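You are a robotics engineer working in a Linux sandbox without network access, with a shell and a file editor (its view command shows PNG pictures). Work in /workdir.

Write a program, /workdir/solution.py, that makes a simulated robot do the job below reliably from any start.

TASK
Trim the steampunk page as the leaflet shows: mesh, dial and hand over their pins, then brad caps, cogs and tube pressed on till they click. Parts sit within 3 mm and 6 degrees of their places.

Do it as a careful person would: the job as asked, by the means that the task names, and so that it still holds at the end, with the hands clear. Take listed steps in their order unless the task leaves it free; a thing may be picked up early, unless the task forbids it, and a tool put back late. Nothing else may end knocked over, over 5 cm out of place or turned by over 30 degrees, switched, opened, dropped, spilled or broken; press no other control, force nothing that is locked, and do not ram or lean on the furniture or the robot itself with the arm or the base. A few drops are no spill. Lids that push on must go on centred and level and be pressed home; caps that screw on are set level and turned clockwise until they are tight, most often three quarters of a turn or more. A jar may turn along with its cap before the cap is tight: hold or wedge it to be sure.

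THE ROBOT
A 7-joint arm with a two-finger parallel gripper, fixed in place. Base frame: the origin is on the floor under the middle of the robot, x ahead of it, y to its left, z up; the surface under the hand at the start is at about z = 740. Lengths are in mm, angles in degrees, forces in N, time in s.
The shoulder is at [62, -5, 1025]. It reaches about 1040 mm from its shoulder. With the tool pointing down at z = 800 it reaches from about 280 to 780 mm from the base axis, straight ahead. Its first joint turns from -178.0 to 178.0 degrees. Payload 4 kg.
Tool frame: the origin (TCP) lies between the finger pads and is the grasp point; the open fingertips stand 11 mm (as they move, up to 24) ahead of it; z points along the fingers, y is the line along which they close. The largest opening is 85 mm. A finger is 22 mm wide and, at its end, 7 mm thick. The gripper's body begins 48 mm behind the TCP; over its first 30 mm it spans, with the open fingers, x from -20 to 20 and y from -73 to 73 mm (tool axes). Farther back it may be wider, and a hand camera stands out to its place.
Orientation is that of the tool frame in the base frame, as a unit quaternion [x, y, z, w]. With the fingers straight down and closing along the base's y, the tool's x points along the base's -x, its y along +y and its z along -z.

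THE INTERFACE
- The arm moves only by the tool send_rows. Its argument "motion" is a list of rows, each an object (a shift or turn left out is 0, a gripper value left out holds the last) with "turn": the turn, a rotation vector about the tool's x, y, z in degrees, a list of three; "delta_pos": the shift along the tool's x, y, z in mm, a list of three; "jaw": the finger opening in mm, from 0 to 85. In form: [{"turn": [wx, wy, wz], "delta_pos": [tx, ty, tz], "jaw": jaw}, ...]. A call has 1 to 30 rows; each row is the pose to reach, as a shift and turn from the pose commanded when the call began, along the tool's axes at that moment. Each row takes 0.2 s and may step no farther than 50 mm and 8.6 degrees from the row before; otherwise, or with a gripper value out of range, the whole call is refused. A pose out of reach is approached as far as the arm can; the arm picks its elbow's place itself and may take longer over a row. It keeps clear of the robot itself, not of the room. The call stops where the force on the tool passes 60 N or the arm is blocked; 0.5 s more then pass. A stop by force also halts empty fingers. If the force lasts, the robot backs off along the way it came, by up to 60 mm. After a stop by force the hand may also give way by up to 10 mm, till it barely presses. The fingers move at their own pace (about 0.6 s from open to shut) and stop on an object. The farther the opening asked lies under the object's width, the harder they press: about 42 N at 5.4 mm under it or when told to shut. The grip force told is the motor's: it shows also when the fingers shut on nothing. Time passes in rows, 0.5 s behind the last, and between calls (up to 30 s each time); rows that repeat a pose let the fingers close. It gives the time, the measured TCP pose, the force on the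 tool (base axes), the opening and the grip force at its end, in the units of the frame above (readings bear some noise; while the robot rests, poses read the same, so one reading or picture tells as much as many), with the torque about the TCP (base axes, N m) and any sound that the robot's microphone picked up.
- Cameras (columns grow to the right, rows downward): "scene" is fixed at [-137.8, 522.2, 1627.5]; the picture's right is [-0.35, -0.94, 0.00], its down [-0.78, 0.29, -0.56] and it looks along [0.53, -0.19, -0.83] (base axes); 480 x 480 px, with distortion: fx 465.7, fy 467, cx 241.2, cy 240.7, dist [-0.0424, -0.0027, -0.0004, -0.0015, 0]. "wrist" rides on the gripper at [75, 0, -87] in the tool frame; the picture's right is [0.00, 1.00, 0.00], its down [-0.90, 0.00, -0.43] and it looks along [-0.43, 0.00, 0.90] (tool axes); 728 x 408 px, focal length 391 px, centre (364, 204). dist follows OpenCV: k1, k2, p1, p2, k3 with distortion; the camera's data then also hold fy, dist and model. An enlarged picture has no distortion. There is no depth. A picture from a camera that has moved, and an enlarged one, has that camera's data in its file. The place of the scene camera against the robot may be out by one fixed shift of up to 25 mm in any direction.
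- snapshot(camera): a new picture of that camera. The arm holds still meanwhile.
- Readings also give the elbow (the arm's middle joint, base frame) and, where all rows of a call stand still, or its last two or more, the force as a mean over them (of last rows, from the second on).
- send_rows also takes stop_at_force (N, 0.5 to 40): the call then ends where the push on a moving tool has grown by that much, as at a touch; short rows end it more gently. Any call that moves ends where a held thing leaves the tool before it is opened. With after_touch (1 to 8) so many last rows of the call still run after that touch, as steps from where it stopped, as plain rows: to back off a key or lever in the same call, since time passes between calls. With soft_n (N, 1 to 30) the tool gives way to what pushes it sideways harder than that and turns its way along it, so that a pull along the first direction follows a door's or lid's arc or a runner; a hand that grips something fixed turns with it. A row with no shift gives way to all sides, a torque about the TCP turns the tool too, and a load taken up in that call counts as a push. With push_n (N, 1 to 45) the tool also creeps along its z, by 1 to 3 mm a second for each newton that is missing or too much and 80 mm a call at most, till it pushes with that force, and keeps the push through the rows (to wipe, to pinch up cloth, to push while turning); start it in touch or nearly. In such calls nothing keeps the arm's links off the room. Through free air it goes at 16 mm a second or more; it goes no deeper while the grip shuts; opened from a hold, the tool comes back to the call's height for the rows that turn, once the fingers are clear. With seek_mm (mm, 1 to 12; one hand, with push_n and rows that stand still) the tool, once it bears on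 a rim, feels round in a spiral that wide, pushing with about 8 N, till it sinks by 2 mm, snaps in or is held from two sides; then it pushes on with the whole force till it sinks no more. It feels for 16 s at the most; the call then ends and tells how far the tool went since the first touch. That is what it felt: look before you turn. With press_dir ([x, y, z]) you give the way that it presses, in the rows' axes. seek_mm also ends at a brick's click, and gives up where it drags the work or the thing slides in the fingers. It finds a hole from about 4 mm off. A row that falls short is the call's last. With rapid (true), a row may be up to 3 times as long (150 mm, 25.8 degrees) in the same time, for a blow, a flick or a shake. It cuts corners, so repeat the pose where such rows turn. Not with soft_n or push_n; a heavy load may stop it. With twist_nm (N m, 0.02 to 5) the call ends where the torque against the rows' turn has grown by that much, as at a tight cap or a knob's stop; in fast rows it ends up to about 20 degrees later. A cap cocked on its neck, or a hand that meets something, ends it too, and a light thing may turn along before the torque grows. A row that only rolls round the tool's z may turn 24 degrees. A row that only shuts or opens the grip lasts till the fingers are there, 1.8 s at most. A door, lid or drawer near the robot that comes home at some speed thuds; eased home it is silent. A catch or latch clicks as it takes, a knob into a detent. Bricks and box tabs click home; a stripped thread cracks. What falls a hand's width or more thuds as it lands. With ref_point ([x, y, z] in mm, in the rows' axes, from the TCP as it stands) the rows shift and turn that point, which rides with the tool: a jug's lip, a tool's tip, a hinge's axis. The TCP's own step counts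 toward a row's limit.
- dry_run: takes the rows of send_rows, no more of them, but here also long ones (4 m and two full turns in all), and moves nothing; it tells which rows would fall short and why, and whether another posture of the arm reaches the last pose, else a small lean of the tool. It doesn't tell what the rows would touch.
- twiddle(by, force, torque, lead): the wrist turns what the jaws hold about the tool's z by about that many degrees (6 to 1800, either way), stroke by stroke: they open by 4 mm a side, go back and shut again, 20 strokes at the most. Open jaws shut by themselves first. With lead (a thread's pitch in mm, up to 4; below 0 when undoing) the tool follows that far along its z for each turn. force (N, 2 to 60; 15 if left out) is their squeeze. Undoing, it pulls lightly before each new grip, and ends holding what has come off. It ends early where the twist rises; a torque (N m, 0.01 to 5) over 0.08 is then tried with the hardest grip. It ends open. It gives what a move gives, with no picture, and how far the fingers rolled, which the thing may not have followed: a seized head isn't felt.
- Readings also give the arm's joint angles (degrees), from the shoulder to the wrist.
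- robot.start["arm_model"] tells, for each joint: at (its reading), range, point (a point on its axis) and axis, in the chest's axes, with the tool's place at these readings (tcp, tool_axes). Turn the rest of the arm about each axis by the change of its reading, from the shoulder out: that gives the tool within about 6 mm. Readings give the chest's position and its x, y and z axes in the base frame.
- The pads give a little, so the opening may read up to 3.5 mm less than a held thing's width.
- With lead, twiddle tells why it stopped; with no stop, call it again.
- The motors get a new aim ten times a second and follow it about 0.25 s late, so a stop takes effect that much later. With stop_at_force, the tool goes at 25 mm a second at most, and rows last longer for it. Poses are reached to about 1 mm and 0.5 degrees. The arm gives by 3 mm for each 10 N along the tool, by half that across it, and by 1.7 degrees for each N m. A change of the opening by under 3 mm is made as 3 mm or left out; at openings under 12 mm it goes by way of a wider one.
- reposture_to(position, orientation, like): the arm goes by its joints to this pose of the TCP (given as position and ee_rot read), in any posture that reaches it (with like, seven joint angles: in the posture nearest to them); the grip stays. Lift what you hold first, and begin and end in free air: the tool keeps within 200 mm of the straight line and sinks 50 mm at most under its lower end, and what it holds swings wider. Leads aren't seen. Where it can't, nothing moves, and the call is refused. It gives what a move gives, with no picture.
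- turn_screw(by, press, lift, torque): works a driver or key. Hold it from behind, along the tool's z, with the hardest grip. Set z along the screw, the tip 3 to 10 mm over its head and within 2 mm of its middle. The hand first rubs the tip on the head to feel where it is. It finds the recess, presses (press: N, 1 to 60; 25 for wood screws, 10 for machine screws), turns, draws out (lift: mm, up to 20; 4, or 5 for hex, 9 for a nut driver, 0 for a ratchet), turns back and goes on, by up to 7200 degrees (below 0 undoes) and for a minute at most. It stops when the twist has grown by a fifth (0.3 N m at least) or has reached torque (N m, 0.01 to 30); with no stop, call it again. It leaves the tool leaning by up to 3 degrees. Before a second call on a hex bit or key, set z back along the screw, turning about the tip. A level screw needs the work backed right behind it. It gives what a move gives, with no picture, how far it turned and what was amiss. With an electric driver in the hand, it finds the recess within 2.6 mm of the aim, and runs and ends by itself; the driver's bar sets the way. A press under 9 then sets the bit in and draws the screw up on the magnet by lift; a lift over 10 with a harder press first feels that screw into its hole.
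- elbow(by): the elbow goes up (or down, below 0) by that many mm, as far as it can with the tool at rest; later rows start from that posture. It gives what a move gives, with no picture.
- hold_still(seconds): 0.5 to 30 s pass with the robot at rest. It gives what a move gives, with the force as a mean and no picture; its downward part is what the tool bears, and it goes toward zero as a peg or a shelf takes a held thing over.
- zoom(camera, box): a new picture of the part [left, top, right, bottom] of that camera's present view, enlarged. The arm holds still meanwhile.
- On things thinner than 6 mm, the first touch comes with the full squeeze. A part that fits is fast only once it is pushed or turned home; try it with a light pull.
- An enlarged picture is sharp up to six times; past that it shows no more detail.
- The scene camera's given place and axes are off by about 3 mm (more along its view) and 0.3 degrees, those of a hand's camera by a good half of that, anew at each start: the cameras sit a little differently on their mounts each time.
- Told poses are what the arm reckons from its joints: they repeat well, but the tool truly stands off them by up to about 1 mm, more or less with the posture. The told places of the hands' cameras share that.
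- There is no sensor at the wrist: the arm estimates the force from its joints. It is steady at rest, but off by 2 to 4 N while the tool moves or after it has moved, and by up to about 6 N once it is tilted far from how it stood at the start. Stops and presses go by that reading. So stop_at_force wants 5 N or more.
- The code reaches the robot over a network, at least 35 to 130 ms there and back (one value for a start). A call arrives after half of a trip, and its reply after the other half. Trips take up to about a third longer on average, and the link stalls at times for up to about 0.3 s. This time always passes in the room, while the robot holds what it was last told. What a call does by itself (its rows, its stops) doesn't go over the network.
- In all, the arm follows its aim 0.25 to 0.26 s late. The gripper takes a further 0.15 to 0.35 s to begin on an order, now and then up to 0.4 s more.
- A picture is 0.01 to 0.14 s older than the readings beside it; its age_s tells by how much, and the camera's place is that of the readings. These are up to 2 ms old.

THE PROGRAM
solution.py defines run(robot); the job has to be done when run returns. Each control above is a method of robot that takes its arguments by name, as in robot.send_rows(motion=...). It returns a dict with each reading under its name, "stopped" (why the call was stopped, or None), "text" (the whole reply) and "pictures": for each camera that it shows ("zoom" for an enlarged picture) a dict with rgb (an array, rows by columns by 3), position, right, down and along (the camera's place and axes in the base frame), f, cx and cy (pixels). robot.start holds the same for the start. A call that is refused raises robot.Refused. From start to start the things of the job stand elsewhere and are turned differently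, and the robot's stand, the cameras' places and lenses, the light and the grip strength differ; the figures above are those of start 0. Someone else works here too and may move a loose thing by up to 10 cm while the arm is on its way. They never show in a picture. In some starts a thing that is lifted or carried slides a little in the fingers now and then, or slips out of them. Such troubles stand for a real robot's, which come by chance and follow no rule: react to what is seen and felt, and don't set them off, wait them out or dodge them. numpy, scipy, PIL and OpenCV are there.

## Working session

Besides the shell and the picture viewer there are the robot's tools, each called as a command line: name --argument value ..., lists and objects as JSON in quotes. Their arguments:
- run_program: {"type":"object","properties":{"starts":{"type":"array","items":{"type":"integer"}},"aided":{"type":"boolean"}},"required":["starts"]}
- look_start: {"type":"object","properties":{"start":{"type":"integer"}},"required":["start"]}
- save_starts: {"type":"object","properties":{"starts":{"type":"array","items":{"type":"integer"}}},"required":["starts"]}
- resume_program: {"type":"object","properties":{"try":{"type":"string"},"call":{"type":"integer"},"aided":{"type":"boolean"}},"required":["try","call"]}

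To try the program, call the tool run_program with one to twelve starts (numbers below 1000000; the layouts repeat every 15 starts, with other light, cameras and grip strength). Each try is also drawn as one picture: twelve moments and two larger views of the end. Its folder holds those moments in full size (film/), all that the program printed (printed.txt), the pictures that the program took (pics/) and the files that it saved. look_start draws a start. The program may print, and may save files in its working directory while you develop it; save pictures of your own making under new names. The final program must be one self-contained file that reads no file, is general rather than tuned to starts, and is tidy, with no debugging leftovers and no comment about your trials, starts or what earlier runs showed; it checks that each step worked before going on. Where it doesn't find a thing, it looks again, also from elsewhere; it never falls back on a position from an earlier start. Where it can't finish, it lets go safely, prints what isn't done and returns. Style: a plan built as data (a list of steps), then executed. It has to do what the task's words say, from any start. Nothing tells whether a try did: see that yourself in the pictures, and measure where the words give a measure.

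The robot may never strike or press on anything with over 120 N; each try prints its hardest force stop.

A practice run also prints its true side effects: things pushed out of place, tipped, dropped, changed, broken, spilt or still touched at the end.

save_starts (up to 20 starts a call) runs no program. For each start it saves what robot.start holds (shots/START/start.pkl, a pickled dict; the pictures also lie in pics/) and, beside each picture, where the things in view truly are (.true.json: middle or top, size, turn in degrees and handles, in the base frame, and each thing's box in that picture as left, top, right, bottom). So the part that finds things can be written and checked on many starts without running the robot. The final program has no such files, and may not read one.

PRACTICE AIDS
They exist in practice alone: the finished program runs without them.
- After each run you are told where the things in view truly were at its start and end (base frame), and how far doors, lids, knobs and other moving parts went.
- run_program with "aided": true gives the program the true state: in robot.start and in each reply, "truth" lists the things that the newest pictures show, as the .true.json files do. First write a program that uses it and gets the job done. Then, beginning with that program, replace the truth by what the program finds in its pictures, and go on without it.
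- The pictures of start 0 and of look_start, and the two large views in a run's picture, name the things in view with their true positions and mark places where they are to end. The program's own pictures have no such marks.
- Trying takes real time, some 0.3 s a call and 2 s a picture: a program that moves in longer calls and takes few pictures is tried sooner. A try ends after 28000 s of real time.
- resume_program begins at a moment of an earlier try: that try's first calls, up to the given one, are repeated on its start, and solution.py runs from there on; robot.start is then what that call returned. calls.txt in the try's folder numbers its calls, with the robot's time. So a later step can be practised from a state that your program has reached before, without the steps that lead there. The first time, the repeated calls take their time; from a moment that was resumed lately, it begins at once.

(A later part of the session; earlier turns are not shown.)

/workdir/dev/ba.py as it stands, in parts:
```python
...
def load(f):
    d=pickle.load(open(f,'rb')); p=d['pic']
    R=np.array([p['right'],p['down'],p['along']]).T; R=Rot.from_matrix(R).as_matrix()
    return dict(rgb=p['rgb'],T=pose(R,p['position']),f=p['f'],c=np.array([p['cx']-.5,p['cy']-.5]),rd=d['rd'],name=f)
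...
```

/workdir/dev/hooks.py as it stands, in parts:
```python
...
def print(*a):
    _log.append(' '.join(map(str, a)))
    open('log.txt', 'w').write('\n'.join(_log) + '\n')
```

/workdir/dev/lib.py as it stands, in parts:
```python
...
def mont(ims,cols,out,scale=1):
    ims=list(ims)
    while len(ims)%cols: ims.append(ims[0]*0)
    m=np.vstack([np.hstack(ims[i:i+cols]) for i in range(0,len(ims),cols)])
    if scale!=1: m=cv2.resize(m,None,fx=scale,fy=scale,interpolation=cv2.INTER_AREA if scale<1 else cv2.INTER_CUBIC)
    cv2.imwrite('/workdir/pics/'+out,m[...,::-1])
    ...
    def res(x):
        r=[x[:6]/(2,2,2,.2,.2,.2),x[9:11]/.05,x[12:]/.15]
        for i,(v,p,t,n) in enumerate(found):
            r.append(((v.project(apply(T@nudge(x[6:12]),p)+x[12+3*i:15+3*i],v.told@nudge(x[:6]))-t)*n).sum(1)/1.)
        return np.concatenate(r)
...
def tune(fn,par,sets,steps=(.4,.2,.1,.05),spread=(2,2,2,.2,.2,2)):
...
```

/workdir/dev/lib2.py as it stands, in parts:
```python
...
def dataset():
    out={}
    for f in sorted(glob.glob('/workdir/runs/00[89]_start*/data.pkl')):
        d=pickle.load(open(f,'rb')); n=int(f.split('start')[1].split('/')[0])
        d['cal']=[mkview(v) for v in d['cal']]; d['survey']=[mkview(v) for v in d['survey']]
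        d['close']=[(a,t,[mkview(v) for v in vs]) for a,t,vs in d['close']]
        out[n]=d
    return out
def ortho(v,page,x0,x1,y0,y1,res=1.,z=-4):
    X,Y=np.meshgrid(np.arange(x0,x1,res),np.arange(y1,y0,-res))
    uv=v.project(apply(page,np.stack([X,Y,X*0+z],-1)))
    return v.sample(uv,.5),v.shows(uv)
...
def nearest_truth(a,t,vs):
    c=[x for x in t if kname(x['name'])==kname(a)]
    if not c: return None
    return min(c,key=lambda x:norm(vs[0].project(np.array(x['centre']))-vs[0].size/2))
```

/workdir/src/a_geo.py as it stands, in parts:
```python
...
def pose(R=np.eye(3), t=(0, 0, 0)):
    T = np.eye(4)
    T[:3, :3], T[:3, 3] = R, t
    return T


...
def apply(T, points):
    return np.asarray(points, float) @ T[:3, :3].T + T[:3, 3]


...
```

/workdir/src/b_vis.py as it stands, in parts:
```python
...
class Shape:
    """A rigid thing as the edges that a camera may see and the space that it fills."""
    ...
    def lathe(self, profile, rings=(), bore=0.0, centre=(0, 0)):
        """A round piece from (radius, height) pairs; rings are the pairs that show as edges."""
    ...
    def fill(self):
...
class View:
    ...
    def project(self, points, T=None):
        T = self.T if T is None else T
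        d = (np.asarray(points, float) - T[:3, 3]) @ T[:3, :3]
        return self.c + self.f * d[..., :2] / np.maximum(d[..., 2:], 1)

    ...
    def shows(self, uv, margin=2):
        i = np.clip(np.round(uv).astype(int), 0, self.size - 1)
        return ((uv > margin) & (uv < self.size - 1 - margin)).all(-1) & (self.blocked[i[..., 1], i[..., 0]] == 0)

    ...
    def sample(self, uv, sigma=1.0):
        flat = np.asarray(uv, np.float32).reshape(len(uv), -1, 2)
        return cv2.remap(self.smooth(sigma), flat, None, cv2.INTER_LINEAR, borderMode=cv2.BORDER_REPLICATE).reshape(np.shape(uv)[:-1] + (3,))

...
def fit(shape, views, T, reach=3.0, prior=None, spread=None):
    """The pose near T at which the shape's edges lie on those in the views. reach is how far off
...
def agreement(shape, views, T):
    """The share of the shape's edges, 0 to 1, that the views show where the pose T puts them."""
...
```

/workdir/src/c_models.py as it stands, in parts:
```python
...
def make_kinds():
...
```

View /workdir/pics/m0.png

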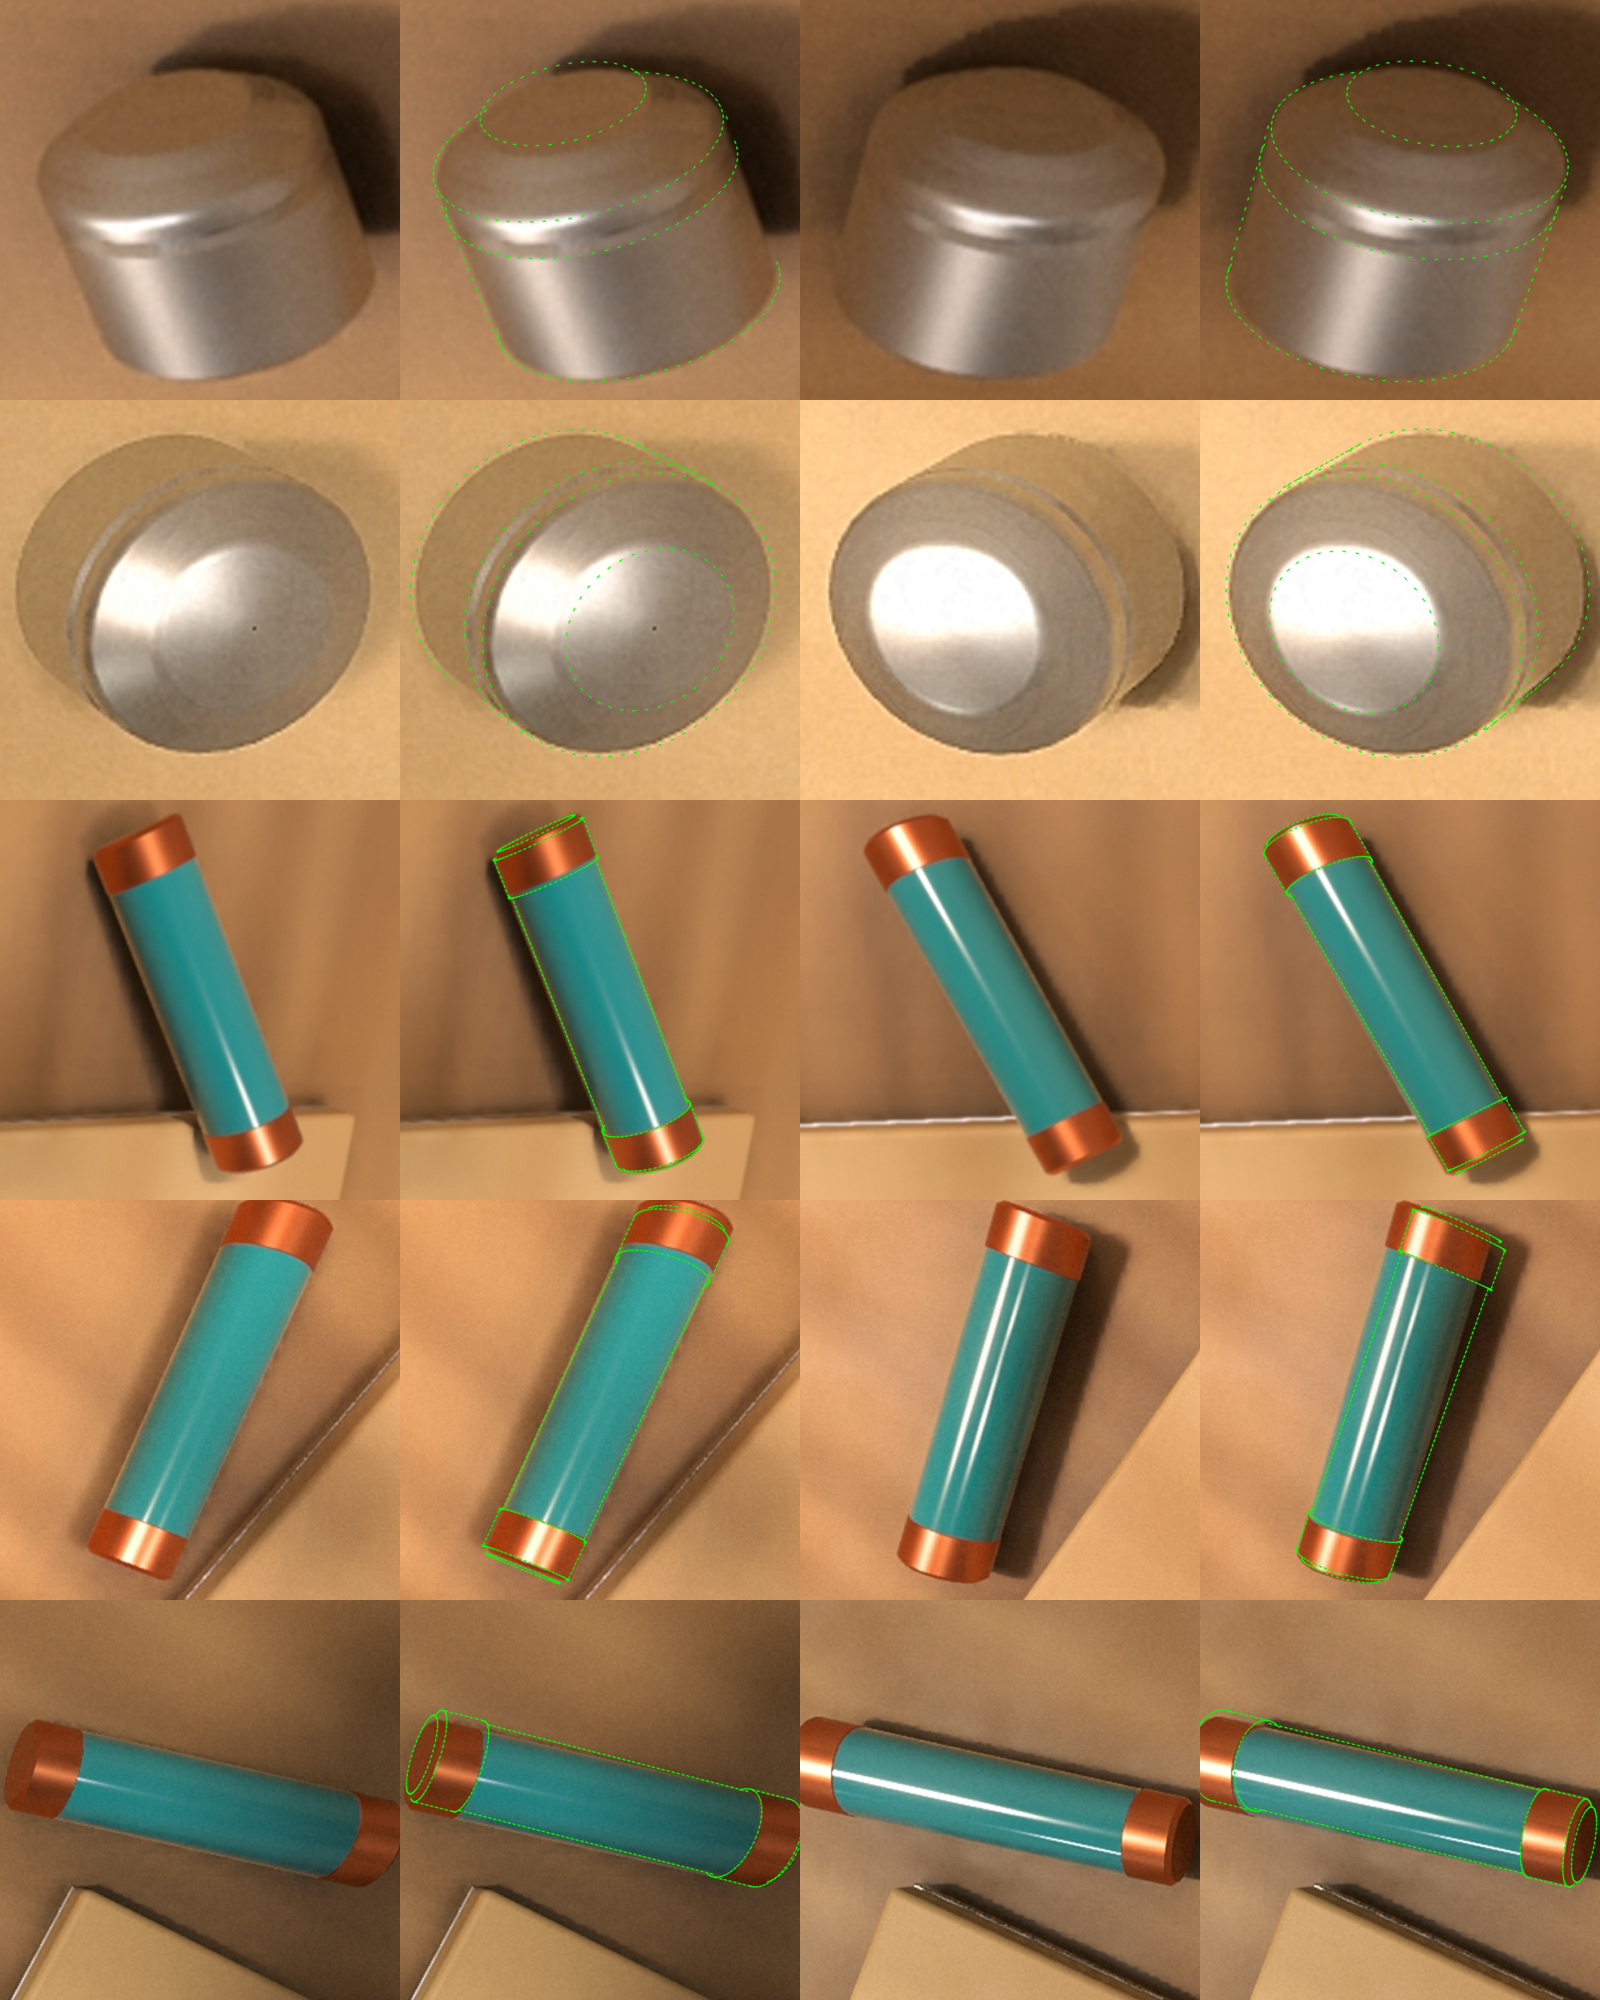

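```bash
cd /workdir; cat > dev/t9.py <<'E'
exec(open('/workdir/dev/lib2.py').read())
D=dataset(); K=make_kinds(); res=pickle.load(open('dev/res_cap_hand_tube.pkl','rb'))
def capm(rb=6.7,rh=7,z0=7.8,z1=9.2,rs=6.8,rt=3.9,zt=11.5,zb=0.2):
    return Shape(0.6).lathe([(rb,0),(rb,z0),(rh,z0+.3),(rh,z1-.4),(rs,z1),(rt,zt),(0,12)],[(rb,zb),(rh,z0),(rs,z1),(rt,zt)]).fill()
sets=[]
for (n,i),T in res.items():
    a,t,vs=D[n]['close'][i]
    if 'brad' in a and n in(11,5,9,18,25,27,16):
        tr=nearest_truth(a,t,vs)
        if tr['tilt']==0:
            T=pose(np.eye(3),np.r_[T[:2,3],D[n]['page'][2,3]+(-4 if tr['centre'][2]>750 else -13)]); sets.append([vs,fit(capm(),vs,T,1,spread=(2,2,.05,.05,.05,2))])
par,Ts=tune(capm,dict(rb=6.7,rh=7,z0=7.8,z1=9.2,rs=6.8,rt=3.9,zt=11.5,zb=.2),sets,steps=(.2,.1,.05),spread=(2,2,.01,.05,.05,2))
print(par,np.array([agreement(capm(**par),s[0],T) for s,T in zip(sets,Ts)]))
E
cat > dev/t10.py <<'E'
exec(open('/workdir/dev/lib2.py').read())
D=dataset(); K=make_kinds(); res=pickle.load(open('dev/res_cap_hand_tube.pkl','rb'))
def tm(r=6.8,rb=6.5,e=21.5,h=28.8,c=.5):
    profile = [(r-c, -h), (r, c-h), (r, -e), (rb, -e), (rb, e), (r, e), (r, h-c), (r-c, h)]
    return Shape(0.8).lathe(profile, [(r-c/2, c/2-h), (r, -e), (r, e), (r-c/2, h-c/2)]).fill()
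sets=[[D[n]['close'][i][2],T] for (n,i),T in res.items() if 'tube' in D[n]['close'][i][0] and n not in (28,)]
par,Ts=tune(tm,dict(r=6.8,rb=6.5,e=21.5,h=28.8,c=.6),sets,steps=(.2,.1,.05),spread=(2,2,2,2,2,2))
print(par,np.array([agreement(tm(**par),s[0],T) for s,T in zip(sets,Ts)]),np.array([T[2,3] for T in Ts]))
E
export OMP_NUM_THREADS=1; python dev/t9.py & python dev/t10.py; wait
```

```text
{'r': 6.8, 'rb': 6.5, 'e': 21.6, 'h': 29.0, 'c': 0.5} [0.84 0.65 0.83 0.8  0.74 0.69 0.84 0.85 0.83 0.78 0.61 0.82 0.85 0.76] [755.97 751.47 747.01 746.79 754.39 755.56 746.79 752.04 755.21 756.22 746.75 754.62 755.54 752.63]
{'rb': 6.8, 'rh': 6.9, 'z0': 7.35, 'z1': 9.55, 'rs': 6.65, 'rt': 4.0, 'zt': 11.25, 'zb': 0.25} [0.83 0.81 0.84 0.84 0.77 0.85 0.79 0.82 0.82 0.7  0.83 0.89 0.84 0.8  0.7  0.76 0.79 0.88 0.87 0.81]
```

```bash
cd /workdir; cat > dev/t11.py <<'E'
exec(open('/workdir/dev/lib2.py').read())
D=dataset(); ims=[]
for n in map(int,sys.argv[1:]):
    d=D[n]; acc=np.zeros((470,900,3)); acc2=acc.copy(); best=np.zeros((470,900))
    v=d['survey'][1]; P=apply(d['page'],np.c_[np.random.uniform(110,300,500)*np.sign(apply(inv(d['page']),v.T[:3,3])[0]),np.random.uniform(-140,140,500),np.full(500,-4)])
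    uv=v.project(P); wood=np.median(v.sample(uv[v.shows(uv)]),0); print(n,wood,wood/wood[1])
    for v in d['survey']:
        im,ok=ortho(v,d['page'],-450,450,-220,250)
        L=np.log(cv2.GaussianBlur(im,(0,0),.7)/wood+.08)
        gx,gy=np.gradient(L,axis=(0,1))
        xx,yy,xy=(cv2.GaussianBlur(f.sum(-1),(0,0),3) for f in (gx*gx,gy*gy,gx*gy))
        c=np.sqrt(np.maximum(0,(xx+yy)/2-np.hypot((xx-yy)/2,xy)))
        u,w=L[...,0]-L[...,1],L[...,1]-L[...,2]
        m=np.stack([np.clip((u-w-.25)*4,0,1),np.clip((-u-.35)*4,0,1),np.clip((-u-w-.2)*5,0,1)],-1)*255
        ww=cv2.distanceTransform(ok.astype(np.uint8),cv2.DIST_L2,3); k=ww>best; best=np.maximum(best,ww)
        acc[k]=np.stack([c>.045,c>.03,c>.02],-1)[k]*255; acc2[k]=m[k]
    ims+=[acc.astype(np.uint8),acc2.astype(np.uint8)]
mont(ims,2,'m0.png')
E
python dev/t11.py 11 14 28 19
```

```text
11 [207.82 162.   110.15] [1.28 1.   0.68]
14 [208.87 160.03 105.4 ] [1.31 1.   0.66]
28 [232.25 172.72 111.84] [1.34 1.   0.65]
19 [199.79 158.34 109.47] [1.26 1.   0.69]
```

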